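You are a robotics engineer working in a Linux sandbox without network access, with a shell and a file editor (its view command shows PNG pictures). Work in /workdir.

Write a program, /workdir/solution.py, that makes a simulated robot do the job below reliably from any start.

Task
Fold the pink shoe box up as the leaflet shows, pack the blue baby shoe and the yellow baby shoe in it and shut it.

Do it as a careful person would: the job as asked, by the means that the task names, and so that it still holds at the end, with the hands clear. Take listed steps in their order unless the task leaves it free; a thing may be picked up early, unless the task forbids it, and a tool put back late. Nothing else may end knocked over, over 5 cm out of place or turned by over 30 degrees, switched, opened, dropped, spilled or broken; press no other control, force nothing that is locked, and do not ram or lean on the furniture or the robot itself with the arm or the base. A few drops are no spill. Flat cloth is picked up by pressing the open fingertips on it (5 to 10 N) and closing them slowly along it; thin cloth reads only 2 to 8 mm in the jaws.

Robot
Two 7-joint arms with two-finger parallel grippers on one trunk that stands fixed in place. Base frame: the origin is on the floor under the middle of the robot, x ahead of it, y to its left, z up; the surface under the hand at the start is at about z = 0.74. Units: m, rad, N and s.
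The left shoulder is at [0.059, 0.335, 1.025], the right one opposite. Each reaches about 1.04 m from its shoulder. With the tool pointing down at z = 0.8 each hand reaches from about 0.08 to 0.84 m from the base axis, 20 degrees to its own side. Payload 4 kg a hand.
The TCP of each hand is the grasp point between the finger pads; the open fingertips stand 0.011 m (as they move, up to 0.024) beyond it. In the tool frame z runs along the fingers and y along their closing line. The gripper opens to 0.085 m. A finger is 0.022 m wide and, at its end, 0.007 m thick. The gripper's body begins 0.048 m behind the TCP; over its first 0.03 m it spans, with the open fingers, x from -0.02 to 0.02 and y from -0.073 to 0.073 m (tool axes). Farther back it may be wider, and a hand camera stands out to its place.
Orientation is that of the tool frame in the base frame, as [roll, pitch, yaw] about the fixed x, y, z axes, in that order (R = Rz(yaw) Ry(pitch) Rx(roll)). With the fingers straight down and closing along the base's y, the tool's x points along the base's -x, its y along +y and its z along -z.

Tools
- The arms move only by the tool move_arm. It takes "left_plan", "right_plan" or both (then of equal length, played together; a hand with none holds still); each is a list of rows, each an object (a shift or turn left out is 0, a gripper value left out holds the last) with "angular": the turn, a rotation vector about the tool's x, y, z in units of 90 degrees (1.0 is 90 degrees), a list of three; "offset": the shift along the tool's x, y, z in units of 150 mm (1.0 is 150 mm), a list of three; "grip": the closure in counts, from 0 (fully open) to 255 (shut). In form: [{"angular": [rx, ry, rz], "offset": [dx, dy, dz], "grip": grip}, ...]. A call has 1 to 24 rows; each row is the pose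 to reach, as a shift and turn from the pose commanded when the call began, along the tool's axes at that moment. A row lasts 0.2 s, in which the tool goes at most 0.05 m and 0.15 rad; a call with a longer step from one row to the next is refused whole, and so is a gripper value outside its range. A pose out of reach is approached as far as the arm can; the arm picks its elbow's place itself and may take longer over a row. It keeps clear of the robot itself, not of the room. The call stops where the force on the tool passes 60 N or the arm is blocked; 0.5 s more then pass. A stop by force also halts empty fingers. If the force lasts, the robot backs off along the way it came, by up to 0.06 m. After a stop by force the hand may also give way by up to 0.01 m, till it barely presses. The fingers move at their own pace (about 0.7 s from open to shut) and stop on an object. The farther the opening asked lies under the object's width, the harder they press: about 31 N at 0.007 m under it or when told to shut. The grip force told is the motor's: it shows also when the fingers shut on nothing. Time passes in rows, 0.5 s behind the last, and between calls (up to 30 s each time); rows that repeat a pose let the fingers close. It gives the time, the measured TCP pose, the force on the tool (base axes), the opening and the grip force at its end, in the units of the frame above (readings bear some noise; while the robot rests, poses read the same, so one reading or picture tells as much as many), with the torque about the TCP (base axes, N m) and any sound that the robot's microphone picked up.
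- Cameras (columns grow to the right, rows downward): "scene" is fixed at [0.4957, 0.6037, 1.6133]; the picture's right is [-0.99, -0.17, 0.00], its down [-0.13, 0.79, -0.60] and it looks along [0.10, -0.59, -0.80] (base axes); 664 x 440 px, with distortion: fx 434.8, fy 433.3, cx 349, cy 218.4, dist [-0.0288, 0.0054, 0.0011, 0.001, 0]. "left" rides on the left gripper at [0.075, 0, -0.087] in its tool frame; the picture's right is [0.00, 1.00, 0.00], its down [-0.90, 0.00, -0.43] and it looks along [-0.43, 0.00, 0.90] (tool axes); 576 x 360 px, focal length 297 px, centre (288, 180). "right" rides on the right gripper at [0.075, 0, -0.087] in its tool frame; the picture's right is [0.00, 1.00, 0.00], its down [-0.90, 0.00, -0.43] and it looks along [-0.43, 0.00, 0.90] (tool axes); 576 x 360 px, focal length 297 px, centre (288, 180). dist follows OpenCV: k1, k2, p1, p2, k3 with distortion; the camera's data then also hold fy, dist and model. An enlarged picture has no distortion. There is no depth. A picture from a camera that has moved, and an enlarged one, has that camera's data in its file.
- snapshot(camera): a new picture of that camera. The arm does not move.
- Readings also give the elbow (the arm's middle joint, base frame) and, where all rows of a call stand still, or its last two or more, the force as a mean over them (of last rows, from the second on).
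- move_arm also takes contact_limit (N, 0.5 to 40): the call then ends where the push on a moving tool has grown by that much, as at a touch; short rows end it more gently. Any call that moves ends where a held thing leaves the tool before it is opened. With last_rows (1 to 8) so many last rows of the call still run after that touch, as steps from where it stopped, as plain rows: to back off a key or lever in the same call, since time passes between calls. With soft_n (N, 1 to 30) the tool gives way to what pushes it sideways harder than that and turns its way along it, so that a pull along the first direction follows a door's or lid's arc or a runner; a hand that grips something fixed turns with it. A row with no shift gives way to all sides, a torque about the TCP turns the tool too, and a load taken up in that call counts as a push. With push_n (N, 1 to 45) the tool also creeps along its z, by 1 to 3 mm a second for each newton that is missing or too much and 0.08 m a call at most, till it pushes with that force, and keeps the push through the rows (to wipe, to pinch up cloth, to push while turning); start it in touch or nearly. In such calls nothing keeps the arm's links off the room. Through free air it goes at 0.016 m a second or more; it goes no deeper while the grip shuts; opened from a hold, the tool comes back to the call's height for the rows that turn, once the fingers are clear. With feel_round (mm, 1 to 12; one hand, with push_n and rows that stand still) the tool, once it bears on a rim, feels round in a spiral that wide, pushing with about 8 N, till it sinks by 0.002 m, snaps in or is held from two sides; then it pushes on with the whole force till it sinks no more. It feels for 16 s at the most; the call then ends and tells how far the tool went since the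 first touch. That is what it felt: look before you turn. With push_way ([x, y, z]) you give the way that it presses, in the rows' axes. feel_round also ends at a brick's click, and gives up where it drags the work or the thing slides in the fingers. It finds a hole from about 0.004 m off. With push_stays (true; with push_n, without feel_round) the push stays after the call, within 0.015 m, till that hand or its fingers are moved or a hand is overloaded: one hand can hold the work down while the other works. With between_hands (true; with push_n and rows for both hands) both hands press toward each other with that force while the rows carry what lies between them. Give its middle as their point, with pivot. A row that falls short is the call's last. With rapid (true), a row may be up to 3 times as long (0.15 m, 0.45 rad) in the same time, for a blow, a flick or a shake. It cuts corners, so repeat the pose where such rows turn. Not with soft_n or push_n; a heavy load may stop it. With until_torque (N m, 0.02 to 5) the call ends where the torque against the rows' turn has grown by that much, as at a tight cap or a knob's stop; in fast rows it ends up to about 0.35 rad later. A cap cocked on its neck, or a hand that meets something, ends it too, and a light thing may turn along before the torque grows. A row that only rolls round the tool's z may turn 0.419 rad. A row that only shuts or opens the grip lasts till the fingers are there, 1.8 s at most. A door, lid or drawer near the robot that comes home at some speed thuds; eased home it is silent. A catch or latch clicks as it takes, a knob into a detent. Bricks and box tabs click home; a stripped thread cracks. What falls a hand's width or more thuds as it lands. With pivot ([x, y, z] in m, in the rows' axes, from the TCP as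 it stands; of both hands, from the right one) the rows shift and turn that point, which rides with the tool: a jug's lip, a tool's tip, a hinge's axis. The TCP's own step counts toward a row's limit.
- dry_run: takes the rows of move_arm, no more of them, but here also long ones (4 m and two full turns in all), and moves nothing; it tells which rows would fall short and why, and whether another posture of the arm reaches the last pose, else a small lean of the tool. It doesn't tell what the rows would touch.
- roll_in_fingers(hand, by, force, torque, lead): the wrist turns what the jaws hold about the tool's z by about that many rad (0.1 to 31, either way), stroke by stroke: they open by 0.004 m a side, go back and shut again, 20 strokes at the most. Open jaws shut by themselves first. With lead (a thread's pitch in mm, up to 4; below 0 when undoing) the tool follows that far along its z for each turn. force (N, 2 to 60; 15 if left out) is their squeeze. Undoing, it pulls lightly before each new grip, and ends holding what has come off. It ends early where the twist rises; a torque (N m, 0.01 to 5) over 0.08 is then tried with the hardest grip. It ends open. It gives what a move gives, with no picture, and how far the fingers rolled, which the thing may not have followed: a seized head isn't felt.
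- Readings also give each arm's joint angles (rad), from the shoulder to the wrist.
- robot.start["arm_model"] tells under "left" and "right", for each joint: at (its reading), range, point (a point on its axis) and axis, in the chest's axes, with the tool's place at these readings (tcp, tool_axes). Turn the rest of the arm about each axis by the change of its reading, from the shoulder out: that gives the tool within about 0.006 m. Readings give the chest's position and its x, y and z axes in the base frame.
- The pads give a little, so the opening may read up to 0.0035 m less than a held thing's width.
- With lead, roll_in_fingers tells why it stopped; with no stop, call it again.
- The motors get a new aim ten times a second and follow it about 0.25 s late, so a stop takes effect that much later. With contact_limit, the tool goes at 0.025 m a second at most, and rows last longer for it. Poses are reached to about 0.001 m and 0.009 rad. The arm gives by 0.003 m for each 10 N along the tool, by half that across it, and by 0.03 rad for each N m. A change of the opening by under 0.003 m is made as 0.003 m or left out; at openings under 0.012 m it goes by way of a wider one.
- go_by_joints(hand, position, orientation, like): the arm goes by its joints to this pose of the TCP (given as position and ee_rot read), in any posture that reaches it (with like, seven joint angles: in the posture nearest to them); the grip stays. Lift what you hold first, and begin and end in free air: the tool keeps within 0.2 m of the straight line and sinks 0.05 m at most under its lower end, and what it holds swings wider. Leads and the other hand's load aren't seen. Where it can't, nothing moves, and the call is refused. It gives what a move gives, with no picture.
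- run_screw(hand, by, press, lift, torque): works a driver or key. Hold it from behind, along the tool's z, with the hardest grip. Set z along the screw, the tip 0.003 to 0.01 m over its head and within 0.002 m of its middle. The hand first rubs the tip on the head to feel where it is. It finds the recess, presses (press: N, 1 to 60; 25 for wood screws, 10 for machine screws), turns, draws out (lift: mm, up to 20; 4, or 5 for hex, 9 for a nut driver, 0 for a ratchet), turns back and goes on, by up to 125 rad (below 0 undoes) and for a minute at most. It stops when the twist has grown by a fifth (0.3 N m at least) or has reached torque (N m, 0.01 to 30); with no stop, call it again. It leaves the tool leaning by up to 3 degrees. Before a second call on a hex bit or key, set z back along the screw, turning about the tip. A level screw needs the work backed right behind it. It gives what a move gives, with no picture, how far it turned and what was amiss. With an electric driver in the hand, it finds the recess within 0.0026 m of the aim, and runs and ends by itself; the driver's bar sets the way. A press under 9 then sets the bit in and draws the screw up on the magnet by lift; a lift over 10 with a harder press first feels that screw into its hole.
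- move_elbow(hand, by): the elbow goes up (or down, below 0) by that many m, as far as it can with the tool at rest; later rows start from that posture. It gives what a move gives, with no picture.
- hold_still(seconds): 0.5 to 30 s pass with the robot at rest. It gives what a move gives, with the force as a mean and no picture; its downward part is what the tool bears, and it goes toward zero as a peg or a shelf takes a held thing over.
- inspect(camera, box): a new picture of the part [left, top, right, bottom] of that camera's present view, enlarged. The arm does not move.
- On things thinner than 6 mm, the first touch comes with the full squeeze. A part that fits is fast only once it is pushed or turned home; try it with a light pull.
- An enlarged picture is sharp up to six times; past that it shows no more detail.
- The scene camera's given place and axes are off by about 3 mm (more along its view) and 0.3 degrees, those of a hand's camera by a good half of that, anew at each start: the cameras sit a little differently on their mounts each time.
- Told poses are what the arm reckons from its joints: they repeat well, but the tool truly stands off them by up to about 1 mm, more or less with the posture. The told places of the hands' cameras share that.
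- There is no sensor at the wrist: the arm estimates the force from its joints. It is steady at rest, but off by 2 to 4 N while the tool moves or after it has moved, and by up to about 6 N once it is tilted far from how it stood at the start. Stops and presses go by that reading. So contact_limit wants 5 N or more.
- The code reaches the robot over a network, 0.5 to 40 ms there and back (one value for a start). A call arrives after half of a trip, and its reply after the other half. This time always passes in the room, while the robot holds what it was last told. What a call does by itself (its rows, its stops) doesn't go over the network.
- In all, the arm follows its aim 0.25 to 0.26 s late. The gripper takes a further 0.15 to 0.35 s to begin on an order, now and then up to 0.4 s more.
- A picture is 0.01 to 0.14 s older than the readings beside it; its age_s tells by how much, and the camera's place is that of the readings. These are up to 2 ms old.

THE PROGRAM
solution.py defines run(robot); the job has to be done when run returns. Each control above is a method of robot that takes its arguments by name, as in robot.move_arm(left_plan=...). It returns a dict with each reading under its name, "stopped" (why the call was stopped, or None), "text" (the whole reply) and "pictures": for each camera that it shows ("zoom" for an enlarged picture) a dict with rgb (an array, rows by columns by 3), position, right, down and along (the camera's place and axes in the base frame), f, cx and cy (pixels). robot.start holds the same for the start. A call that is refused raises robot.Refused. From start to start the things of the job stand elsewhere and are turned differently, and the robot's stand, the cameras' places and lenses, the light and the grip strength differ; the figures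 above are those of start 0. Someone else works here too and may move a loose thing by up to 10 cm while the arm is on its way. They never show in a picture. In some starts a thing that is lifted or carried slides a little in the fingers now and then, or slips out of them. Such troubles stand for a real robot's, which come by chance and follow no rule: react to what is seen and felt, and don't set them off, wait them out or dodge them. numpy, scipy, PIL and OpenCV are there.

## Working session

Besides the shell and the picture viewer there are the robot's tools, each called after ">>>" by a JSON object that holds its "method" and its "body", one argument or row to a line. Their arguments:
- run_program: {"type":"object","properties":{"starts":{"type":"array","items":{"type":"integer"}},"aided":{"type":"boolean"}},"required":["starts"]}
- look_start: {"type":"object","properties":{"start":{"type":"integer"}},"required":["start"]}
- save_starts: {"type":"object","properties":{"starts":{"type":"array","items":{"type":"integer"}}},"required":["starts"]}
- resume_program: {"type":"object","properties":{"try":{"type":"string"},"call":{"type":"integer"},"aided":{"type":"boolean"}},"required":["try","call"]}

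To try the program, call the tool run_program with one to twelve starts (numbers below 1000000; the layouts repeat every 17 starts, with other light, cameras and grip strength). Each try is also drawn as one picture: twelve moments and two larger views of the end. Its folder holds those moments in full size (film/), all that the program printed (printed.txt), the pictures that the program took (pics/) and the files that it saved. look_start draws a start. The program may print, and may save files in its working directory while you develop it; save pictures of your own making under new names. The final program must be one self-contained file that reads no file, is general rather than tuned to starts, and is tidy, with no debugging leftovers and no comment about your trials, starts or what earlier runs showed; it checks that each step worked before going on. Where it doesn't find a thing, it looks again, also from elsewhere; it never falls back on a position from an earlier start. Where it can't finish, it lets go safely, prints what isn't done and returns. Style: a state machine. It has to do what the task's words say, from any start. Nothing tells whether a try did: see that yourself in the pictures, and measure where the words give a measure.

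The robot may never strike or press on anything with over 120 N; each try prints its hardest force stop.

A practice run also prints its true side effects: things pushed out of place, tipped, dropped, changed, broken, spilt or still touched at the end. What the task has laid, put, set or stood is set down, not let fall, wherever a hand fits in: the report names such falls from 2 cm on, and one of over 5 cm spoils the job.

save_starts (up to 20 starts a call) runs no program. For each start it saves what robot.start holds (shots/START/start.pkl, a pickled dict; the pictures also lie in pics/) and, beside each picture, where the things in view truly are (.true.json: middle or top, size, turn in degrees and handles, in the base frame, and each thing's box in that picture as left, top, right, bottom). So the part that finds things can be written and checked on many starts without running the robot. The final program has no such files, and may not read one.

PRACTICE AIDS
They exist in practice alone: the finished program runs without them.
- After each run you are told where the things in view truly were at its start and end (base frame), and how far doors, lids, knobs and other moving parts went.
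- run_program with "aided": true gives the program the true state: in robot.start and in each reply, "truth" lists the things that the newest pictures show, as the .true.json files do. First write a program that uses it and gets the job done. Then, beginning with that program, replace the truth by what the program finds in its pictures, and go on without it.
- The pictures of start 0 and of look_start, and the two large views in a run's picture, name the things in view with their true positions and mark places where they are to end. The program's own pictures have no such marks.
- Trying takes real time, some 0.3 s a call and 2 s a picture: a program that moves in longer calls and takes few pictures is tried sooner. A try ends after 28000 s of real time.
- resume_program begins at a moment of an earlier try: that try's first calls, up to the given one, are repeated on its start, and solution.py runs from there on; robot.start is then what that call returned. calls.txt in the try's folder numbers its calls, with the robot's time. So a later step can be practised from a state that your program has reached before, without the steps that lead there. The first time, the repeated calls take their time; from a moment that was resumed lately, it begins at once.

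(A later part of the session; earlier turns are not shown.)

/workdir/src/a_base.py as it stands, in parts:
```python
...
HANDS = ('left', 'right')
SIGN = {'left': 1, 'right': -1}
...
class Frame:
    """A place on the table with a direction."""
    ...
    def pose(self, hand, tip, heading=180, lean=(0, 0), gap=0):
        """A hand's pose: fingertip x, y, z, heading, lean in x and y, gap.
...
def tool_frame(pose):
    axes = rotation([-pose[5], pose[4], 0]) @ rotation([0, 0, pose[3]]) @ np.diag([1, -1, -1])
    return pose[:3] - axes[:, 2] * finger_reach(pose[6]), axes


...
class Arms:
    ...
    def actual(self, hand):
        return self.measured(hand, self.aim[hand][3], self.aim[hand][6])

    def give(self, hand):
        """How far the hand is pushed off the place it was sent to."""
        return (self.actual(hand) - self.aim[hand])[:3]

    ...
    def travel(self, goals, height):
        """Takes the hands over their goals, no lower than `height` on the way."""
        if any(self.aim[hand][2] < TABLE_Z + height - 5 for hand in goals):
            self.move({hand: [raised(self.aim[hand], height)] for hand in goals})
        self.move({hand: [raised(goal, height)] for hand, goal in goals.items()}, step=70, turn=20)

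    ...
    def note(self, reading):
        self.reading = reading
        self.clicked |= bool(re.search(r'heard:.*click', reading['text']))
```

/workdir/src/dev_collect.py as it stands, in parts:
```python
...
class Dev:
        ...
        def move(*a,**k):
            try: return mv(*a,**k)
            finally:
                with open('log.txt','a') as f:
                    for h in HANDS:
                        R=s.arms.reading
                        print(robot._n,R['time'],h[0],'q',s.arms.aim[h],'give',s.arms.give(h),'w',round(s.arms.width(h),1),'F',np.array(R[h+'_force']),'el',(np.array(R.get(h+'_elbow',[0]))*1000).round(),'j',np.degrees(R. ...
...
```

>>> {"method": "run_program", "body": {
  "starts": [20,27,29,25],
  "aided": true
}}

```text
start 20: the program crashed; ended at 73 s after 52 calls; force stops 0; side effects: shoe box lid is still touched; shoe box left front ear is still touched; picture: runs/035_start20/film.png
truly, at the start (base frame, m): pink shoe box middle [0.53, -0.022, 0.741], turned -125.0 degrees; blue baby shoe middle [0.479, 0.315, 0.755], turned -103.0 degrees; pink shoe box inside top [0.531, -0.023, 0.743], turned -125.0 degrees; yellow baby shoe middle [0.479, -0.325, 0.755], turned 159.0 degrees; pink shoe box left front ear middle [0.519, 0.136, 0.741], turned to -0.0 degrees (shut 90.0, open 0.0); pink shoe box right back ear middle [0.54, -0.18, 0.741], turned to 0.0 degrees (shut 90.0, open 0.0); pink shoe box right side middle [0.458, -0.123, 0.741], turned to 0.0 degrees (shut 90.0, open 0.0); pink shoe box left side middle [0.601, 0.078, 0.741], turned to 0.0 degrees (shut 90.0, open 0.0); pink shoe box right lid wing middle [0.627, -0.229, 0.741], turned to 0.0 degrees (shut 90.0, open 0.0); pink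 shoe box wall top middle [0.423, 0.054, 0.741], turned to -0.0 degrees (shut 90.0, open 0.0); pink shoe box inner wall middle [0.399, 0.071, 0.741], turned to -0.0 degrees (shut 90.0, open 0.0); pink shoe box front wall middle [0.447, 0.036, 0.741], turned to -0.0 degrees (shut 90.0, open 0.0); pink shoe box back wall middle [0.612, -0.08, 0.741], turned to -0.0 degrees (shut 90.0, open 0.0); pink shoe box right front ear middle [0.377, -0.065, 0.741], turned to -0.0 degrees (shut 90.0, open 0.0); pink shoe box lid middle [0.69, -0.136, 0.741], turned to 0.0 degrees (shut 90.0, open 0.0); pink shoe box left back ear middle [0.682, 0.02, 0.741], turned to 0.0 degrees (shut 90.0, open 0.0)
truly, at the end (base frame, m): pink shoe box middle [0.392, -0.006, 0.742], turned -90.0 degrees; blue baby shoe middle [0.479, 0.315, 0.755], turned -103.0 degrees; pink shoe box inside top [0.394, -0.006, 0.743], turned -90.0 degrees; yellow baby shoe middle [0.479, -0.325, 0.755], turned 159.0 degrees; pink shoe box left front ear middle [0.31, 0.065, 0.769], turned to 67.4 degrees (shut 90.0, open 0.0); pink shoe box right lid wing middle [0.592, -0.118, 0.741], turned to 0.1 degrees (shut 90.0, open 0.0); pink shoe box lid middle [0.589, -0.006, 0.741], turned to 0.0 degrees (shut 90.0, open 0.0); pink shoe box front wall middle [0.292, -0.006, 0.742], turned to -0.0 degrees (shut 90.0, open 0.0); pink shoe box wall top middle [0.262, -0.006, 0.742], turned to -0.0 degrees (shut 90.0, open 0.0); pink shoe box left side middle [0.392, 0.092, 0.768], turned to 88.1 degrees (shut 90.0, open 0.0); pink shoe box inner wall middle [0.232, -0.005, 0.742], turned to -0.0 degrees (shut 90.0, open 0.0); pink shoe box lid flap middle [0.68, -0.006, 0.741], turned to 0.1 degrees (shut 90.0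, open 0.0); pink shoe box right back ear middle [0.492, -0.111, 0.767], turned to -12.0 degrees (shut 90.0, open 0.0); pink shoe box back wall middle [0.493, -0.006, 0.742], turned to -0.0 degrees (shut 90.0, open 0.0); pink shoe box right front ear middle [0.293, -0.111, 0.767], turned to -12.0 degrees (shut 90.0, open 0.0); pink shoe box left lid wing middle [0.592, 0.106, 0.742], turned to 0.0 degrees (shut 90.0, open 0.0)
truly, parts that move: pink shoe box left front ear turns from 90 (shut) to 0 (open) degrees: -0 at the start, -26.9 to 67.4 on the way, 67.4 at the end; pink shoe box right back ear turns from 90 (shut) to 0 (open) degrees: 0 at the start, -27.9 to 0.1 on the way, -12 at the end; pink shoe box right side turns from 90 (shut) to 0 (open) degrees: 0 at the start, 0 to 146.7 on the way, 84.8 at the end; pink shoe box left side turns from 90 (shut) to 0 (open) degrees: 0 at the start, 0 to 146 on the way, 88.1 at the end; pink shoe box right lid wing turns from 90 (shut) to 0 (open) degrees: 0 at the start, 0 to 0.1 on the way, 0.1 at the end; pink shoe box wall top turns from 90 (shut) to 0 (open) degrees: -0 at the start, -0 to -0 on the way, -0 at the end; pink shoe box inner wall turns from 90 (shut) to 0 (open) degrees: -0 at the start, -0 to -0 on the way, -0 at the end; pink shoe box front wall turns from 90 (shut) to 0 (open) degrees: -0 at the start, -0 to -0 on the way, -0 at the end
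wide n 5 t 1.6 [529.6 -22.1] -35.3 
flat n 18 t 15.0 [390.4  -5.2] -0.2 
side n 32 t 38.9 [391.   -7.2] 0.7 LBE=-11 LFE=-11 LS=84
side n 46 t 62.9 [392.   -5.4] -0.1 RBE=-12 RFE=-12 RS=85
  TEXT 53 ['left hand out of reach, approached as far as the arm can: row 10 (row 10: the arm would meet the other arm; short by 0.004 m and 0.105 rad)']
Traceback (most recent call last):
  File "solution.py", line 542, in run
    for h in HANDS: d.work(B,'ears').fold_ears(h,[(-1,-12),(1,-12)]); B=d.survey(G,'ears')
                    ~~~~~~~~~~~~~~~~~~~~~~~~~~^^^^^^^^^^^^^^^^^^^^^^
  File "solution.py", line 311, in fold_ears
    self.arms.move({hand: swing}, step=50, turn=20)
    ~~~~~~~~~~~~~~^^^^^^^^^^^^^^^^^^^^^^^^^^^^^^^^^
  File "solution.py", line 498, in move
    try: return mv(*a,**k)
                ~~^^^^^^^^
  File "solution.py", line 191, in move
    raise Trouble(stop or 'a pose is out of reach')
<run_path>.Trouble: a pose is out of reach

start 27: the program crashed; ended at 73 s after 52 calls; force stops 0; side effects: shoe box lid is still touched; shoe box left front ear is still touched; picture: runs/035_start27/film.png
truly, at the start (base frame, m): pink shoe box middle [0.374, -0.026, 0.741], turned -58.0 degrees; blue baby shoe middle [0.356, 0.256, 0.755], turned -124.0 degrees; pink shoe box inside top [0.375, -0.025, 0.743], turned -58.0 degrees; yellow baby shoe middle [0.361, -0.313, 0.755], turned -143.0 degrees; pink shoe box left lid wing middle [0.484, 0.174, 0.741], turned to 0.0 degrees (shut 90.0, open 0.0); pink shoe box lid middle [0.54, 0.078, 0.741], turned to 0.0 degrees (shut 90.0, open 0.0); pink shoe box lid flap middle [0.618, 0.126, 0.741], turned to 0.0 degrees (shut 90.0, open 0.0); pink shoe box left back ear middle [0.394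, 0.131, 0.741], turned to 0.0 degrees (shut 90.0, open 0.0); pink shoe box right side middle [0.439, -0.131, 0.741], turned to 0.0 degrees (shut 90.0, open 0.0); pink shoe box back wall middle [0.459, 0.027, 0.741], turned to -0.0 degrees (shut 90.0, open 0.0); pink shoe box right front ear middle [0.354, -0.184, 0.741], turned to -0.0 degrees (shut 90.0, open 0.0); pink shoe box right back ear middle [0.524, -0.078, 0.741], turned to 0.0 degrees (shut 90.0, open 0.0); pink shoe box right lid wing middle [0.603, -0.016, 0.741], turned to 0.0 degrees (shut 90.0, open 0.0); pink shoe box left side middle [0.309, 0.078, 0.741], turned to 0.0 degrees (shut 90.0, open 0.0); pink shoe box front wall middle [0.288, -0.08, 0.741], turned to -0.0 degrees (shut 90.0, open 0.0); pink shoe box wall top middle [0.263, -0.095, 0.741], turned to -0.0 degrees (shut 90.0, open 0.0)
truly, at the end (base frame, m): pink shoe box middle [0.388, -0.027, 0.742], turned -90.0 degrees; blue baby shoe middle [0.356, 0.256, 0.755], turned -124.0 degrees; yellow baby shoe middle [0.361, -0.313, 0.755], turned -143.0 degrees; pink shoe box left front ear middle [0.306, 0.044, 0.769], turned to 65.9 degrees (shut 90.0, open 0.0); pink shoe box right lid wing middle [0.587, -0.141, 0.741], turned to 0.1 degrees (shut 90.0, open 0.0); pink shoe box lid middle [0.584, -0.029, 0.741], turned to 0.0 degrees (shut 90.0, open 0.0); pink shoe box front wall middle [0.287, -0.027, 0.742], turned to 0.0 degrees (shut 90.0, open 0.0); pink shoe box wall top middle [0.257, -0.026, 0.742], turned to -0.0 degrees (shut 90.0, open 0.0); pink shoe box left side middle [0.389, 0.07, 0.768], turned to 88.8 degrees (shut 90.0, open 0.0); pink shoe box inner wall middle [0.228, -0.026, 0.742], turned to -0.0 degrees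 (shut 90.0, open 0.0); pink shoe box lid flap middle [0.675, -0.029, 0.741], turned to 0.1 degrees (shut 90.0, open 0.0); pink shoe box right back ear middle [0.487, -0.133, 0.767], turned to -11.7 degrees (shut 90.0, open 0.0); pink shoe box back wall middle [0.489, -0.028, 0.742], turned to -0.0 degrees (shut 90.0, open 0.0); pink shoe box right front ear middle [0.288, -0.131, 0.767], turned to -11.7 degrees (shut 90.0, open 0.0); pink shoe box right side middle [0.387, -0.126, 0.768], turned to 84.7 degrees (shut 90.0, open 0.0); pink shoe box left lid wing middle [0.588, 0.084, 0.741], turned to 0.0 degrees (shut 90.0, open 0.0)
truly, parts that move: pink shoe box left lid wing turns from 90 (shut) to 0 (open) degrees: 0 at the start, 0 to 0 on the way, 0 at the end; pink shoe box lid turns from 90 (shut) to 0 (open) degrees: 0 at the start, -0.1 to 0 on the way, 0 at the end; pink shoe box lid flap turns from 90 (shut) to 0 (open) degrees: 0 at the start, 0 to 0.1 on the way, 0.1 at the end; pink shoe box left back ear turns from 90 (shut) to 0 (open) degrees: 0 at the start, -27.9 to 0.1 on the way, -12.3 at the end; pink shoe box right side turns from 90 (shut) to 0 (open) degrees: 0 at the start, 0 to 146.4 on the way, 84.7 at the end; pink shoe box back wall turns from 90 (shut) to 0 (open) degrees: -0 at the start, -0.1 to 0.1 on the way, -0 at the end; pink shoe box right front ear turns from 90 (shut) to 0 (open) degrees: -0 at the start, -27.9 to 0.1 on the way, -11.7 at the end; pink shoe box right back ear turns from 90 (shut) to 0 (open) degrees: 0 at the start, -27.9 to 0.1 on the way, -11.7 at the end
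wide n 5 t 1.2 [373.9 -26.2] 32.0 
flat n 18 t 14.7 [387.  -28.4] 0.1 
side n 32 t 39.0 [387.  -28.8] 0.6 LBE=-12 LFE=-12 LS=85
side n 46 t 62.9 [387.8 -27.4] -0.3 RBE=-12 RFE=-12 RS=85
  TEXT 53 ['left hand out of reach, approached as far as the arm can: row 10 (row 10: the arm would meet the other arm; short by 0.006 m and 0.14 rad)']
Traceback (most recent call last):
  File "solution.py", line 542, in run
    for h in HANDS: d.work(B,'ears').fold_ears(h,[(-1,-12),(1,-12)]); B=d.survey(G,'ears')
                    ~~~~~~~~~~~~~~~~~~~~~~~~~~^^^^^^^^^^^^^^^^^^^^^^
  File "solution.py", line 311, in fold_ears
    self.arms.move({hand: swing}, step=50, turn=20)
    ~~~~~~~~~~~~~~^^^^^^^^^^^^^^^^^^^^^^^^^^^^^^^^^
  File "solution.py", line 498, in move
    try: return mv(*a,**k)
                ~~^^^^^^^^
  File "solution.py", line 191, in move
    raise Trouble(stop or 'a pose is out of reach')
<run_path>.Trouble: a pose is out of reach

start 29: the program crashed; ended at 75 s after 52 calls; force stops 0; side effects: shoe box lid is still touched; shoe box left front ear is still touched; picture: runs/035_start29/film.png
truly, at the start (base frame, m): pink shoe box middle [0.544, 0.053, 0.741], turned -94.0 degrees; blue baby shoe middle [0.452, 0.314, 0.755], turned -102.0 degrees; pink shoe box inside top [0.546, 0.053, 0.743], turned -94.0 degrees; yellow baby shoe middle [0.455, -0.322, 0.755], turned -84.0 degrees; pink shoe box left front ear middle [0.453, 0.183, 0.741], turned to -0.0 degrees (shut 90.0, open 0.0); pink shoe box right side middle [0.537, -0.069, 0.741], turned to 0.0 degrees (shut 90.0, open 0.0); pink shoe box left side middle [0.552, 0.176, 0.741], turned to 0.0 degrees (shut 90.0, open 0.0); pink shoe box right front ear middle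 [0.437, -0.063, 0.741], turned to -0.0 degrees (shut 90.0, open 0.0); pink shoe box right back ear middle [0.636, -0.076, 0.741], turned to 0.0 degrees (shut 90.0, open 0.0); pink shoe box left back ear middle [0.652, 0.17, 0.741], turned to 0.0 degrees (shut 90.0, open 0.0); pink shoe box front wall middle [0.444, 0.06, 0.741], turned to -0.0 degrees (shut 90.0, open 0.0); pink shoe box wall top middle [0.414, 0.062, 0.741], turned to -0.0 degrees (shut 90.0, open 0.0); pink shoe box inner wall middle [0.385, 0.064, 0.741], turned to 0.0 degrees (shut 90.0, open 0.0); pink shoe box right lid wing middle [0.736, -0.071, 0.741], turned to 0.0 degrees (shut 90.0, open 0.0); pink shoe box back wall middle [0.645, 0.047, 0.741], turned to -0.0 degrees (shut 90.0, open 0.0); duster middle [0.614, 0.505, 0.759], its own corners [[0.683, 0.55, 0.741], [0.662, 0.476, 0.758], [0.524, 0.454, 0.741], [0.527, 0.537, 0.751]], 24% lying open
truly, at the end (base frame, m): pink shoe box middle [0.396, -0.004, 0.742], turned -90.0 degrees; blue baby shoe middle [0.452, 0.314, 0.755], turned -102.0 degrees; pink shoe box inside top [0.397, -0.004, 0.743], turned -90.0 degrees; yellow baby shoe middle [0.455, -0.322, 0.755], turned -84.0 degrees; pink shoe box left front ear middle [0.316, 0.065, 0.769], turned to 73.0 degrees (shut 90.0, open 0.0); pink shoe box right lid wing middle [0.595, -0.116, 0.741], turned to 0.1 degrees (shut 90.0, open 0.0); pink shoe box lid middle [0.592, -0.004, 0.741], turned to 0.0 degrees (shut 90.0, open 0.0); pink shoe box front wall middle [0.295, -0.005, 0.742], turned to -0.0 degrees (shut 90.0, open 0.0); pink shoe box wall top middle [0.265, -0.005, 0.742], turned to 0.0 degrees (shut 90.0, open 0.0); pink shoe box left side middle [0.395, 0.093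, 0.768], turned to 88.2 degrees (shut 90.0, open 0.0); pink shoe box inner wall middle [0.236, -0.005, 0.742], turned to -0.0 degrees (shut 90.0, open 0.0); pink shoe box lid flap middle [0.683, -0.004, 0.741], turned to 0.1 degrees (shut 90.0, open 0.0); pink shoe box right back ear middle [0.495, -0.109, 0.767], turned to -12.2 degrees (shut 90.0, open 0.0); pink shoe box back wall middle [0.496, -0.004, 0.742], turned to -0.0 degrees (shut 90.0, open 0.0); pink shoe box right front ear middle [0.297, -0.11, 0.767], turned to -12.3 degrees (shut 90.0, open 0.0); pink shoe box right side middle [0.396, -0.103, 0.768], turned to 85.0 degrees (shut 90.0, open 0.0)
truly, parts that move: pink shoe box left front ear turns from 90 (shut) to 0 (open) degrees: -0 at the start, -27.9 to 73 on the way, 73 at the end; pink shoe box right side turns from 90 (shut) to 0 (open) degrees: 0 at the start, 0 to 146.9 on the way, 85 at the end; pink shoe box left side turns from 90 (shut) to 0 (open) degrees: 0 at the start, 0 to 146.9 on the way, 88.2 at the end; pink shoe box right front ear turns from 90 (shut) to 0 (open) degrees: -0 at the start, -27.9 to 0.1 on the way, -12.3 at the end; pink shoe box right back ear turns from 90 (shut) to 0 (open) degrees: 0 at the start, -27.9 to 0.1 on the way, -12.2 at the end; pink shoe box left back ear turns from 90 (shut) to 0 (open) degrees: 0 at the start, -27.9 to 0.1 on the way, -12.2 at the end; pink shoe box front wall turns from 90 (shut) to 0 (open) degrees: -0 at the start, -0 to -0 on the way, -0 at the end; pink shoe box wall top turns from 90 (shut) to 0 (open) degrees: -0 at the start, -0 to -0 on the way, 0 at the end
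wide n 5 t 1.5 [544.4  53.4] -3.7 
flat n 18 t 14.5 [393.4  -3.8] 0.2 
side n 32 t 38.4 [394.   -5.2] 0.7 LBE=-12 LFE=-12 LS=85
side n 46 t 62.2 [395.4  -4.4] 0.3 RBE=-12 RFE=-12 RS=85
  TEXT 53 ['left hand out of reach, approached as far as the arm can: row 11 (row 11: the arm would meet the other arm; short by 0.012 m and 0.262 rad)']
Traceback (most recent call last):
  File "solution.py", line 542, in run
    for h in HANDS: d.work(B,'ears').fold_ears(h,[(-1,-12),(1,-12)]); B=d.survey(G,'ears')
                    ~~~~~~~~~~~~~~~~~~~~~~~~~~^^^^^^^^^^^^^^^^^^^^^^
  File "solution.py", line 311, in fold_ears
    self.arms.move({hand: swing}, step=50, turn=20)
    ~~~~~~~~~~~~~~^^^^^^^^^^^^^^^^^^^^^^^^^^^^^^^^^
  File "solution.py", line 498, in move
    try: return mv(*a,**k)
                ~~^^^^^^^^
  File "solution.py", line 191, in move
    raise Trouble(stop or 'a pose is out of reach')
<run_path>.Trouble: a pose is out of reach

start 25: the program crashed; ended at 76 s after 52 calls; force stops 0; side effects: shoe box lid is still touched; shoe box left front ear is still touched; picture: runs/035_start25/film.png
truly, at the start (base frame, m): pink shoe box middle [0.397, -0.03, 0.741], turned -109.0 degrees; blue baby shoe middle [0.396, 0.256, 0.755], turned 73.0 degrees; pink shoe box inside top [0.399, -0.031, 0.743], turned -109.0 degrees; yellow baby shoe middle [0.401, -0.305, 0.755], turned 74.0 degrees; pink shoe box right back ear middle [0.45, -0.18, 0.741], turned to 0.0 degrees (shut 90.0, open 0.0); pink shoe box right lid wing middle [0.548, -0.203, 0.741], turned to 0.0 degrees (shut 90.0, open 0.0); pink shoe box left side middle [0.438, 0.086, 0.741], turned to 0.0 degrees (shut 90.0, open 0.0); pink shoe box left front ear middle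 [0.344, 0.119, 0.741], turned to -0.0 degrees (shut 90.0, open 0.0); pink shoe box right side middle [0.356, -0.147, 0.741], turned to 0.0 degrees (shut 90.0, open 0.0); pink shoe box left back ear middle [0.532, 0.052, 0.741], turned to 0.0 degrees (shut 90.0, open 0.0); pink shoe box back wall middle [0.492, -0.064, 0.741], turned to -0.0 degrees (shut 90.0, open 0.0); pink shoe box lid middle [0.582, -0.096, 0.741], turned to 0.0 degrees (shut 90.0, open 0.0); pink shoe box front wall middle [0.302, 0.003, 0.741], turned to -0.0 degrees (shut 90.0, open 0.0); pink shoe box lid flap middle [0.668, -0.126, 0.741], turned to 0.0 degrees (shut 90.0, open 0.0); pink shoe box wall top middle [0.274, 0.013, 0.741], turned to -0.0 degrees (shut 90.0, open 0.0); pink shoe box right front ear middle [0.262, -0.113, 0.741], turned to -0.0 degrees (shut 90.0, open 0.0)
truly, at the end (base frame, m): pink shoe box middle [0.389, -0.024, 0.742], turned -91.0 degrees; blue baby shoe middle [0.396, 0.256, 0.755], turned 73.0 degrees; yellow baby shoe middle [0.401, -0.305, 0.755], turned 74.0 degrees; pink shoe box left front ear middle [0.3, 0.051, 0.768], turned to 50.6 degrees (shut 90.0, open 0.0); pink shoe box right lid wing middle [0.587, -0.138, 0.741], turned to 0.1 degrees (shut 90.0, open 0.0); pink shoe box lid middle [0.585, -0.026, 0.741], turned to 0.0 degrees (shut 90.0, open 0.0); pink shoe box front wall middle [0.288, -0.023, 0.742], turned to 0.0 degrees (shut 90.0, open 0.0); pink shoe box wall top middle [0.258, -0.023, 0.742], turned to -0.0 degrees (shut 90.0, open 0.0); pink shoe box inner wall middle [0.229, -0.022, 0.742], turned to -0.0 degrees (shut 90.0, open 0.0); pink shoe box lid flap middle [0.676, -0.027, 0.741], turned to 0.1 degrees (shut 90.0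, open 0.0); pink shoe box left side middle [0.39, 0.073, 0.768], turned to 89.0 degrees (shut 90.0, open 0.0); pink shoe box right back ear middle [0.487, -0.13, 0.767], turned to -12.0 degrees (shut 90.0, open 0.0); pink shoe box back wall middle [0.489, -0.025, 0.742], turned to -0.0 degrees (shut 90.0, open 0.0); pink shoe box right front ear middle [0.288, -0.128, 0.767], turned to -12.0 degrees (shut 90.0, open 0.0); pink shoe box left lid wing middle [0.589, 0.086, 0.741], turned to 0.0 degrees (shut 90.0, open 0.0); pink shoe box right side middle [0.388, -0.123, 0.768], turned to 84.7 degrees (shut 90.0, open 0.0)
truly, parts that move: pink shoe box right back ear turns from 90 (shut) to 0 (open) degrees: 0 at the start, -27.9 to 0.1 on the way, -12 at the end; pink shoe box right lid wing turns from 90 (shut) to 0 (open) degrees: 0 at the start, 0 to 0.1 on the way, 0.1 at the end; pink shoe box left side turns from 90 (shut) to 0 (open) degrees: 0 at the start, 0 to 146.8 on the way, 89 at the end; pink shoe box left front ear turns from 90 (shut) to 0 (open) degrees: -0 at the start, -27.9 to 50.6 on the way, 50.6 at the end; pink shoe box right side turns from 90 (shut) to 0 (open) degrees: 0 at the start, 0 to 146.5 on the way, 84.7 at the end; pink shoe box left back ear turns from 90 (shut) to 0 (open) degrees: 0 at the start, -27.9 to 0.1 on the way, -12.1 at the end; pink shoe box back wall turns from 90 (shut) to 0 (open) degrees: -0 at the start, -0 to 0.1 on the way, -0 at the end; pink shoe box lid turns from 90 (shut) to 0 (open) degrees: 0 at the start, -0.1 to 0 on the way, 0 at the end
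wide n 5 t 1.5 [397.  -30.3] -19.5 
flat n 18 t 16.1 [387.  -24.8] 0.0 
side n 32 t 41.1 [387.6 -25.6] 0.3 LBE=-12 LFE=-12 LS=85
side n 46 t 66.8 [388.  -23.8] -0.7 RBE=-12 RFE=-12 RS=85
  TEXT 53 ['left hand out of reach, approached as far as the arm can: row 9 (row 9: the arm would meet the other arm; short by 0.005 m and 0.122 rad)']
Traceback (most recent call last):
  File "solution.py", line 542, in run
    for h in HANDS: d.work(B,'ears').fold_ears(h,[(-1,-12),(1,-12)]); B=d.survey(G,'ears')
                    ~~~~~~~~~~~~~~~~~~~~~~~~~~^^^^^^^^^^^^^^^^^^^^^^
  File "solution.py", line 311, in fold_ears
    self.arms.move({hand: swing}, step=50, turn=20)
    ~~~~~~~~~~~~~~^^^^^^^^^^^^^^^^^^^^^^^^^^^^^^^^^
  File "solution.py", line 498, in move
    try: return mv(*a,**k)
                ~~^^^^^^^^
  File "solution.py", line 191, in move
    raise Trouble(stop or 'a pose is out of reach')
<run_path>.Trouble: a pose is out of reach
```

```bash
cd /workdir && echo "035_start20"; tail -12 runs/035_start20/log.txt | cut -c1-200; echo 026; awk '$1>=24 && $1<=47' runs/026_start0/log.txt | cut -c1-170 | awk 'NR%1==0' | grep -E "^(24|26|28|29|31|33|35|37|39|41|42|44) "; python3 - <<'EOF'
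import pickle
s=pickle.load(open('/workdir/shots/0/start.pkl','rb'))
print(s['arm_model']['left'])
EOF
```

```text
035_start20
44 62.9 l q [387. 125. 945. 180.  10.   0.   0.] give [-0.1  0.2  0.2] w 0.0 F [0.7 1.8 0.3] el [ 217.  292. 1414.] j [ 16  23 -17  95   1  72 148]
44 62.9 r q [ 387. -135.  945.  180.   10.    0.    0.] give [ 0.3 -0.5 -0.5] w 0.0 F [-0.3 -3.3 -1.9] el [ 194. -259. 1417.] j [ 30  21   5  96  -6  72 157]
47 66.3 l q [277.   98.1 840.  171.9   0.    1.   44. ] give [-0.4 -0.5 -0. ] w 44.0 F [0.3 1.5 1.4] el [ 180.  265. 1423.] j [ 31  19 -19 126   9  36 132]
47 66.3 r q [596.8 -65.9 840.   -0.1   8.  -10.    0. ] give [ 0.5  0.5 -0.6] w 0.0 F [-0.4 -2.3  0.3] el [ 339.  -46. 1163.] j [ 47  70  81  63 -76 102  14]
50 67.4 l q [277.   98.1 815.  171.9   0.    1.   44. ] give [ 0.1 -0.1 -0. ] w 44.0 F [0.6 0.7 0.8] el [ 199.  249. 1414.] j [ 32  23 -17 127  12  31 130]
50 67.4 r q [596.8 -65.9 752.   -0.1   8.  -10.    0. ] give [ 0.4  0.2 -0.1] w 0.0 F [-0.9 -2.3  0.4] el [ 345.  -33. 1115.] j [ 48  77  78  67 -80  95  17]
51 68.5 l q [277.   98.1 815.  171.9   0.    1.   44. ] give [-0.2 -0.3 -0.1] w 44.0 F [0.5 1.  0.9] el [ 199.  249. 1414.] j [ 32  23 -17 127  12  30 130]
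51 68.5 r q [596.8 -65.9 735.   -0.1   8.  -10.    0. ] give [0.  0.5 8.6] w 0.0 F [-6.4 -4.1 13.6] el [ 344.  -32. 1112.] j [ 48  77  77  68 -81  94  18]
52 69.5 l q [277.   98.1 761.5 171.9   0.    1.   44. ] give [-0.2 -0.4 -0.4] w 44.0 F [ 1.1  2.3 -0.4] el [ 237.  206. 1386.] j [ 36  31 -12 130  17  19 125]
52 69.5 r q [596.8 -65.9 735.   -0.1   8.  -10.    0. ] give [0.  0.5 8.6] w 0.0 F [-6.5 -4.2 13.4] el [ 344.  -32. 1112.] j [ 48  77  77  68 -81  94  18]
53 73.1 l q [305.7  49.1 761.8 249.5   0.    0.8   7. ] give [0. 0. 0.] w 5.9 F [-0.3  2.1 -0.1] el [ 243.  184. 1375.] j [ 40  34 -11 120  13  26  50]
53 73.1 r q [597.3 -65.3 743.6  -0.1   7.6 -10.2   0. ] give [0. 0. 0.] w 0.0 F [-6.1 -4.1 13.9] el [ 345.  -32. 1112.] j [ 48  77  77  68 -81  94  18]
026
24 60.6 l q [367.7 139.5 850.  250.3  -0.    3.    0. ] F [ 1.5 -1.4  0.8] el [ 165.1  217.9 1417.2] j [ 49  21  26 119 -18  42  98]
24 60.6 r q [ 369.5 -180.5  850.   110.3    0.    -3.    44. ] F [0.7 0.7 0.4] el [ 272.2 -427.1 1375. ] j [-22  34 -64 120  39  48  46]
26 63.8 l q [594.5  38.7 830.  359.5   8.1   9.9   0. ] F [ 0.3  1.5 -0.3] el [ 334.    81.9 1226.9] j [ 43  61  54  61 -56  86   5]
26 63.8 r q [ 278.  -128.4  830.   179.5   -0.    -3.    44. ] F [ 1.8  0.8 -0.5] el [ 327.9 -398.  1342. ] j [-12  42 -77 130  55  50  79]
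28 66.6 l q [594.5  38.7 735.  359.5   8.1   9.9   0. ] F [-3.3  2.4 12.7] el [ 349.    70.1 1186.1] j [ 43  67  51  65 -59  78  10]
28 66.6 r q [ 278.  -128.4  830.   179.5   -0.    -3.    44. ] F [ 1.9  0.6 -0.4] el [ 327.9 -398.  1342. ] j [-12  42 -77 130  55  50  79]
29 68.3 l q [594.5  38.7 735.  359.5   8.1   9.9   0. ] F [-3.1  2.7 12.7] el [ 349.    70.1 1186.1] j [ 43  67  51  65 -59  78  10]
29 68.3 r q [ 272.8 -121.5  761.4  187.5   -0.    -1.    44. ] F [-0.1  1.   1.4] el [ 377.  -337.9 1302. ] j [  0  50 -65 133  70  46  71]
33 81.4 l q [594.5  38.7 735.  359.5   8.1   9.9   0. ] F [-3.2  2.6 13.2] el [ 349.    70.1 1186.1] j [ 43  67  51  65 -59  78  10]
33 81.4 r q [ 503.3 -123.5  761.4   -8.5   -0.    -1.    44. ] F [-0.1  1.3  1.2] el [ 341.1 -256.  1328.8] j [ 16  44 -13  97  12  40 -43]
37 95.3 l q [370.4 140.8 850.  249.5   0.    3.   44. ] F [ 2.2 -0.5 -1.3] el [ 196.9  271.  1418. ] j [ 25  21  -4 118  -2  39  83]
37 95.3 r q [ 367.6 -179.2  850.   109.5   -0.    -3.     0. ] F [0.  0.7 1.3] el [ 238.  -384.1 1401.9] j [-14  27 -50 121  27  42  58]
39 98.0 l q [281.   91.6 830.  179.5   0.    3.   44. ] F [ 1.6 -1.4 -1.3] el [ 198.1  270.9 1417.9] j [ 25  21 -24 127  12  32 122]
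39 98.0 r q [594.5 -81.2 830.   -0.5   7.9 -10.1   0. ] F [-0.8 -0.2 -0.4] el [ 374.  -241.9 1290.1] j [ 17  51  -3  65 -10  69 -15]
41 100.9 l q [281.   91.6 830.  179.5   0.    3.   44. ] F [ 1.4 -1.4 -1.3] el [ 198.1  270.9 1417.9] j [ 25  21 -24 127  12  32 122]
41 100.9 r q [594.5 -81.2 735.   -0.5   7.9 -10.1   0. ] F [-4.5 -1.5 16. ] el [ 402.  -235.1 1251.1] j [ 16  58  -4  68 -10  59 -13]
42 103.2 l q [275.7  84.7 761.4 171.5   0.    1.   44. ] F [ 0.3 -0.9 -1.5] el [ 247.   210.  1382.1] j [ 34  32 -18 129  24  21 117]
42 103.2 r q [594.5 -81.2 735.   -0.5   7.9 -10.1   0. ] F [-4.2 -1.4 15.6] el [ 400.9 -235.  1252.1] j [ 16  57  -4  68 -10  59 -13]
{'at': [-0.11345, 0.56915, -0.7278, 1.46293, 0.38659, 1.25646, 2.48552], 'range': [[-3.05433, 3.05433], [-2.19911, 2.19911], [-3.05433, 3.05433], [0.03491, 2.53073], [-3.05433, 3.05433], [-2.04204, 2.04204], [-3.05433, 3.05433]], 'point': [[0.06, 0.33, -0.1284], [0.0594, 0.3353, 0.0], [0.1713, 0.3545, 0.1772], [0.281, 0.3622, 0.3567], [0.4351, 0.2363, 0.2945], [0.5148, 0.1747, 0.2617], [0.5147, 0.1746, 0.0943]], 'axis': [[0.0, 0.0, -1.0], [-0.1133, 0.9936, 0.0], [0.5355, 0.0611, 0.8423], [0.4722, 0.8053, -0.3585], [0.7538, -0.5797, -0.3094], [0.6097, 0.7927, 0.0], [-0.0002, 0.0001, -1.0]], 'slides': [False, False, False, False, False, False, False], 'tcp': [0.5146, 0.1746, -0.0478], 'tool_axes': [[-1.0, -0.0004, 0.0002], [-0.0004, 1.0, 0.0001], [-0.0002, 0.0001, -1.0]]}
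```

View /workdir/runs/035_start20/film.png

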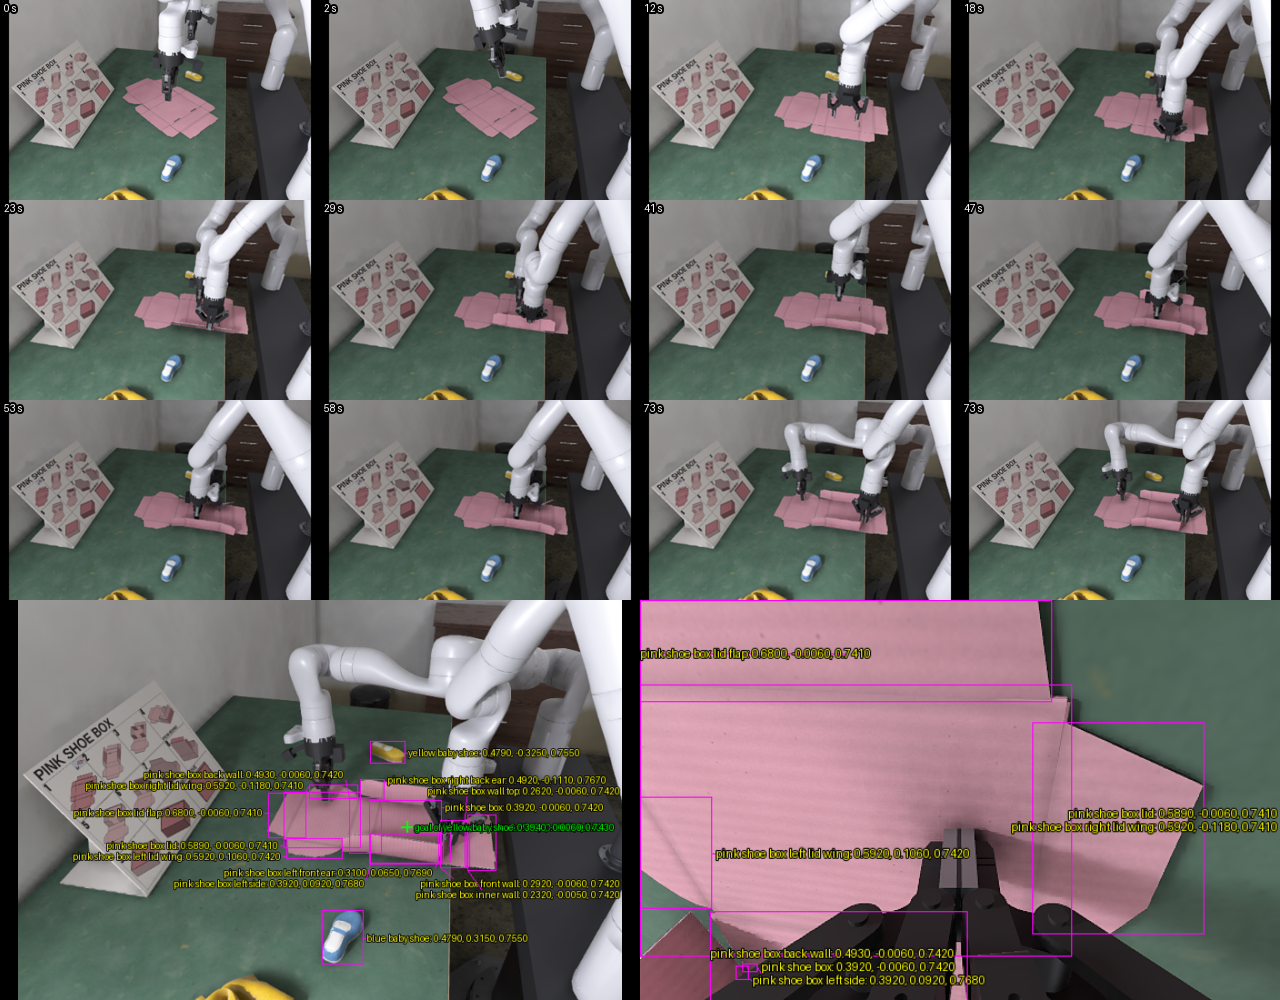

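```bash
cd /workdir; grep -E "^(50|52|55|61|65|70|73|74|78|80|81) " runs/026_start0/log.txt | cut -c1-160; cat > src/t1.py <<'EOF'
def swivel(arms,h):
    R=arms.reading; S=np.array([59,335*SIGN[h],1025.]); p,A=tool_frame(arms.actual(h)); W=p-309.5*A[:,2]; E=np.array(R[h+'_elbow'])*1000-S
    n=(W-S)/np.linalg.norm(W-S); out=np.cross([0,0,1],n)*SIGN[h]; out/=np.linalg.norm(out); up=np.cross(n,out)*SIGN[h]
    return round(np.degrees(np.arctan2(E@out,E@up)))
def run(robot):
    d=Dev(robot); arms=d.arms; G=Frame(387,0,0)
    def rep(tag): print(tag,'t',arms.reading['time'],[(swivel(arms,h),arms.give(h).round(1).tolist(),np.degrees(arms.reading[h+'_joint angles']).round().astype(int).tolist()) for h in HANDS])
    def survey(): arms.travel({h:G.pose(h,(0,130,205),180,(10,0)) for h in HANDS},120)
    def up(h,by=0.3): arms.note(robot.move_elbow(hand=h,by=by))
    try:
        rep('start'); survey(); rep('survey'); up('left'); rep('upL'); up('right'); rep('upR'); up('right'); rep('upR')
        arms.travel({'right':G.pose('right',(26,100,205),360,(28,0))},120); rep('turned'); up('right'); rep('upR')
        survey(); rep('back'); up('right',-0.03); rep('down')
        q=G.pose('right',(26,100,205),360,(28,0)); p,A=tool_frame(q)
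        like=np.radians([-10,50,-50,90,30,80,-40])
        arms.note(robot.go_by_joints(hand='right',position=(p/1000).tolist(),orientation=Rotation.from_matrix(A).as_euler('xyz').tolist(),like=like.tolist())); arms.aim['right']=q; rep('joints')
        arms.move({'right':[G.pose('right',(26,100,120),360,(28,0))]}); rep('down')
        survey(); rep('back')
    except Exception as e: print('ERR',repr(e))
EOF
cd src; cat a_base.py c_steps.py dev_collect.py t1.py > ../solution.py
```

```text
50 129.8 l q [195.8  72.4 860.  179.5   0.    0.    0. ] F [ 0.3 -1.1 -0.5] el [ 125.2  261.  1435.2] j [ 50  13 -14 127   5  40 114]
50 129.8 r q [ 414.2 -109.6  860.    -0.5   28.    -0.3    0. ] F [1.  0.5 0.1] el [ 336.1 -230.  1327. ] j [ 21  44  -4  79  -9  82 -22]
52 131.6 l q [195.8  72.4 860.  179.5   0.    0.    0. ] F [ 0.6 -1.  -0.7] el [ 125.2  261.  1435.2] j [ 50  13 -14 127   5  40 114]
52 131.6 r q [416.7 -46.4 752.   -0.6  28.   -0.3   0. ] F [1.3 0.1 1.4] el [ 378.  -177.9 1255. ] j [ 26  57  -4  75 -10  73 -25]
55 136.9 l q [202.   14.8 739.7 179.4   0.    0.    0. ] F [-9.4 -2.  -0.5] el [ 190.   123.1 1367.1] j [ 59  36  -9 125  13  20 102]
55 136.9 r q [410.7 -46.4 729.   -0.6  28.   -0.3   0. ] F [ 3.8 -4.4 34.7] el [ 378.1 -177.6 1255.1] j [ 26  57  -4  76 -10  71 -25]
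61 149.9 l q [307.6  13.7 811.3 179.4   0.    0.    0. ] F [-4.7 -1.7  0.1] el [ 220.3  192.  1389. ] j [ 42  30 -13 112  10  39 119]
61 149.9 r q [416.7 -46.4 729.   -0.6  28.   -0.3   0. ] F [-0.5 -3.4 35.9] el [ 380.  -177.9 1251.9] j [ 26  57  -4  75 -10  72 -25]
65 157.6 l q [320.   13.6 795.  269.4   0.    0.   65.3] F [4.1 0.  4.2] el [ 180.   134.9 1377.9] j [ 60  33  13 112 -12  36  51]
65 157.6 r q [416.7 -46.4 729.   -0.6  28.   -0.3   0. ] F [-0.7 -3.5 36.3] el [ 380.  -177.9 1251.9] j [ 26  58  -4  75 -10  73 -25]
70 165.0 l q [322.3  13.5 759.  269.4   0.    0.    0. ] F [ 3.6 -1.9  6.1] el [ 199.1  121.1 1363. ] j [ 58  36  11 113 -13  32  53]
70 165.0 r q [416.7 -46.4 729.   -0.6  28.   -0.3   0. ] F [-2.8 -5.4 40.4] el [ 381.  -176.  1249.9] j [ 27  58  -4  74 -10  73 -25]
73 170.1 l q [321.3  16.6 761.  269.4   0.2  20.   12. ] F [ 0.8 -1.3 -1.2] el [ 295.   249.1 1364. ] j [ 20  36 -23 128 -24   6  77]
73 170.1 r q [321.3 -80.4 812.  -90.6  -0.3 -28.    0. ] F [0.8 0.2 1.9] el [ 238.  -295.1 1404. ] j [ 13  26  -9 137 -72  23 -42]
74 171.7 l q [321.3  16.6 761.  269.4   0.2  20.   12. ] F [ 0.6 -1.4 -1. ] el [ 295.   249.1 1364. ] j [ 20  36 -23 128 -24   6  77]
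74 171.7 r q [321.3 -80.4 792.  -90.6  -0.3 -28.    0. ] F [ 0.3 -2.2 28.5] el [ 256. -299. 1396.] j [ 11  28 -11 137 -80  21 -33]
78 174.8 l q [321.3  16.6 761.  269.4   0.2  20.    0. ] F [ 1.8 -1.9  1.6] el [ 295.   250.  1363.9] j [ 20  37 -23 128 -24   6  77]
78 174.8 r q [321.3 -80.4 784.  -90.6  -0.3 -28.    0. ] F [-0.3 -5.  51.9] el [ 258.9 -301.  1394.9] j [ 10  29 -12 138 -83  21 -30]
80 177.7 l q [321.5  33.6 840.  269.4   0.2  20.   30. ] F [-0.3  0.9 -2.5] el [ 212.   281.1 1414.1] j [ 20  23 -19 126 -24  23  76]
80 177.7 r q [ 320.8 -128.4  860.   -90.6   -0.3  -28.     0. ] F [ 1.6  0.8 -0.7] el [ 172.1 -317.  1430. ] j [  9  16  -1 136 -52  35 -55]
81 181.5 l q [492.6 139.8 870.  249.4   0.    0.    0. ] F [-1.2 -1.6 -3.3] el [ 268.  264. 1385.] j [19 31 -7 94  4 54 83]
81 181.5 r q [ 489.3 -180.2  870.   109.4    0.     0.     0. ] F [0.1 0.7 0.5] el [ 295.  -359.1 1372. ] j [ -5  35 -38  97  24  57  68]
```

>>> {"method": "run_program", "body": {
  "starts": [20],
  "aided": true
}}

```text
start 20: the program ran to its end; ended at 27 s after 11 calls; force stops 0; side effects: none; picture: runs/036_start20/film.png
truly, at the start (base frame, m): pink shoe box middle [0.53, -0.022, 0.741], turned -125.0 degrees; blue baby shoe middle [0.479, 0.315, 0.755], turned -103.0 degrees; pink shoe box inside top [0.531, -0.023, 0.743], turned -125.0 degrees; yellow baby shoe middle [0.479, -0.325, 0.755], turned 159.0 degrees; pink shoe box left front ear middle [0.519, 0.136, 0.741], turned to -0.0 degrees (shut 90.0, open 0.0); pink shoe box right back ear middle [0.54, -0.18, 0.741], turned to 0.0 degrees (shut 90.0, open 0.0); pink shoe box right side middle [0.458, -0.123, 0.741], turned to 0.0 degrees (shut 90.0, open 0.0); pink shoe box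 left side middle [0.601, 0.078, 0.741], turned to 0.0 degrees (shut 90.0, open 0.0); pink shoe box right lid wing middle [0.627, -0.229, 0.741], turned to 0.0 degrees (shut 90.0, open 0.0); pink shoe box wall top middle [0.423, 0.054, 0.741], turned to -0.0 degrees (shut 90.0, open 0.0); pink shoe box inner wall middle [0.399, 0.071, 0.741], turned to -0.0 degrees (shut 90.0, open 0.0); pink shoe box front wall middle [0.447, 0.036, 0.741], turned to -0.0 degrees (shut 90.0, open 0.0); pink shoe box back wall middle [0.612, -0.08, 0.741], turned to -0.0 degrees (shut 90.0, open 0.0); pink shoe box right front ear middle [0.377, -0.065, 0.741], turned to -0.0 degrees (shut 90.0, open 0.0); pink shoe box lid middle [0.69, -0.136, 0.741], turned to 0.0 degrees (shut 90.0, open 0.0); pink shoe box left back ear middle [0.682, 0.02, 0.741], turned to 0.0 degrees (shut 90.0, open 0.0)
truly, at the end (base frame, m): pink shoe box middle [0.53, -0.022, 0.741], turned -125.0 degrees; blue baby shoe middle [0.479, 0.315, 0.755], turned -103.0 degrees; pink shoe box inside top [0.531, -0.023, 0.743], turned -125.0 degrees; yellow baby shoe middle [0.479, -0.325, 0.755], turned 159.0 degrees; pink shoe box inner wall middle [0.399, 0.071, 0.741], turned to -0.0 degrees (shut 90.0, open 0.0); pink shoe box right front ear middle [0.377, -0.065, 0.741], turned to -0.0 degrees (shut 90.0, open 0.0); pink shoe box right side middle [0.458, -0.123, 0.741], turned to 0.0 degrees (shut 90.0, open 0.0); pink shoe box wall top middle [0.423, 0.054, 0.741], turned to -0.0 degrees (shut 90.0, open 0.0); pink shoe box front wall middle [0.447, 0.036, 0.741], turned to -0.0 degrees (shut 90.0, open 0.0); pink shoe box left front ear middle [0.519, 0.136, 0.741], turned to -0.0 degrees (shut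 90.0, open 0.0); pink shoe box right back ear middle [0.54, -0.18, 0.741], turned to 0.0 degrees (shut 90.0, open 0.0); pink shoe box left side middle [0.601, 0.078, 0.741], turned to 0.0 degrees (shut 90.0, open 0.0); pink shoe box back wall middle [0.612, -0.08, 0.741], turned to -0.0 degrees (shut 90.0, open 0.0); pink shoe box right lid wing middle [0.627, -0.229, 0.741], turned to 0.0 degrees (shut 90.0, open 0.0); pink shoe box lid middle [0.69, -0.136, 0.741], turned to 0.0 degrees (shut 90.0, open 0.0); pink shoe box left back ear middle [0.682, 0.02, 0.741], turned to 0.0 degrees (shut 90.0, open 0.0)
truly, parts that move: pink shoe box left front ear turns from 90 (shut) to 0 (open) degrees: -0 at the start, -0 to -0 on the way, -0 at the end; pink shoe box right back ear turns from 90 (shut) to 0 (open) degrees: 0 at the start, 0 to 0 on the way, 0 at the end; pink shoe box right side turns from 90 (shut) to 0 (open) degrees: 0 at the start, 0 to 0 on the way, 0 at the end; pink shoe box left side turns from 90 (shut) to 0 (open) degrees: 0 at the start, 0 to 0 on the way, 0 at the end; pink shoe box right lid wing turns from 90 (shut) to 0 (open) degrees: 0 at the start, 0 to 0 on the way, 0 at the end; pink shoe box wall top turns from 90 (shut) to 0 (open) degrees: -0 at the start, -0 to -0 on the way, -0 at the end; pink shoe box inner wall turns from 90 (shut) to 0 (open) degrees: -0 at the start, -0 to -0 on the way, -0 at the end; pink shoe box front wall turns from 90 (shut) to 0 (open) degrees: -0 at the start, -0 to -0 on the way, -0 at the end
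start t 0.0 [(16, [0.0, 0.0, 0.0], [-3, 28, -30, 85, 14, 71, 151]), (32, [0.0, 0.0, 0.0], [-23, 32, -58, 88, 28, 76, 141])]
survey t 1.4 [(16, [-0.4, -0.2, -0.2], [4, 25, -34, 95, 8, 72, 140]), (33, [-0.1, 0.2, -0.1], [-10, 33, -59, 94, 21, 76, 127])]
  TEXT 3 ['left hand out of reach, approached as far as the arm can: row 1']
upL t 2.5 [(11, [0.2, -0.7, 0.1], [11, 23, -23, 95, 4, 72, 145]), (33, [0.4, 0.0, -0.2], [-10, 33, -59, 94, 21, 76, 127])]
  TEXT 4 ['right hand out of reach, approached as far as the arm can: row 1']
upR t 4.8 [(11, [0.2, -0.6, 0.0], [11, 23, -23, 95, 4, 72, 145]), (8, [0.4, -0.2, -0.1], [16, 23, -16, 95, 1, 72, 149])]
  TEXT 5 ['right hand out of reach, approached as far as the arm can: row 1']
upR t 5.6 [(11, [0.3, -0.6, 0.1], [11, 23, -23, 95, 4, 72, 145]), (8, [0.4, -0.2, -0.2], [16, 23, -16, 95, 1, 72, 149])]
turned t 9.0 [(11, [0.3, -0.5, 0.1], [11, 23, -23, 95, 4, 72, 145]), (-19, [-0.4, -0.0, 0.1], [39, 41, 28, 73, -24, 99, -10])]
  TEXT 7 ['right hand out of reach, approached as far as the arm can: row 1']
upR t 10.0 [(11, [0.2, -0.6, 0.1], [11, 23, -23, 95, 4, 72, 145]), (-13, [-0.4, -0.4, 0.1], [36, 40, 21, 72, -21, 98, -13])]
back t 13.1 [(11, [0.2, -0.5, 0.1], [11, 23, -23, 95, 4, 72, 145]), (49, [0.4, -0.0, -0.7], [-16, 43, -76, 94, 33, 81, 115])]
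down t 14.2 [(11, [0.3, -0.6, 0.1], [11, 23, -23, 95, 4, 72, 145]), (59, [-0.1, 0.2, 0.2], [-17, 49, -85, 94, 40, 86, 108])]
joints t 22.4 [(11, [0.1, -0.5, 0.2], [11, 23, -23, 95, 4, 72, 145]), (32, [-0.2, -0.3, 0.2], [3, 46, -43, 71, 11, 95, -43])]
down t 23.5 [(11, [0.1, -0.5, 0.1], [11, 23, -23, 95, 4, 72, 145]), (32, [-0.1, -0.1, -0.6], [4, 51, -40, 77, 13, 83, -42])]
back t 26.7 [(11, [0.1, -0.5, 0.2], [11, 23, -23, 95, 4, 72, 145]), (76, [-0.2, -0.3, -0.1], [-16, 60, -98, 94, 49, 96, 97])]
```

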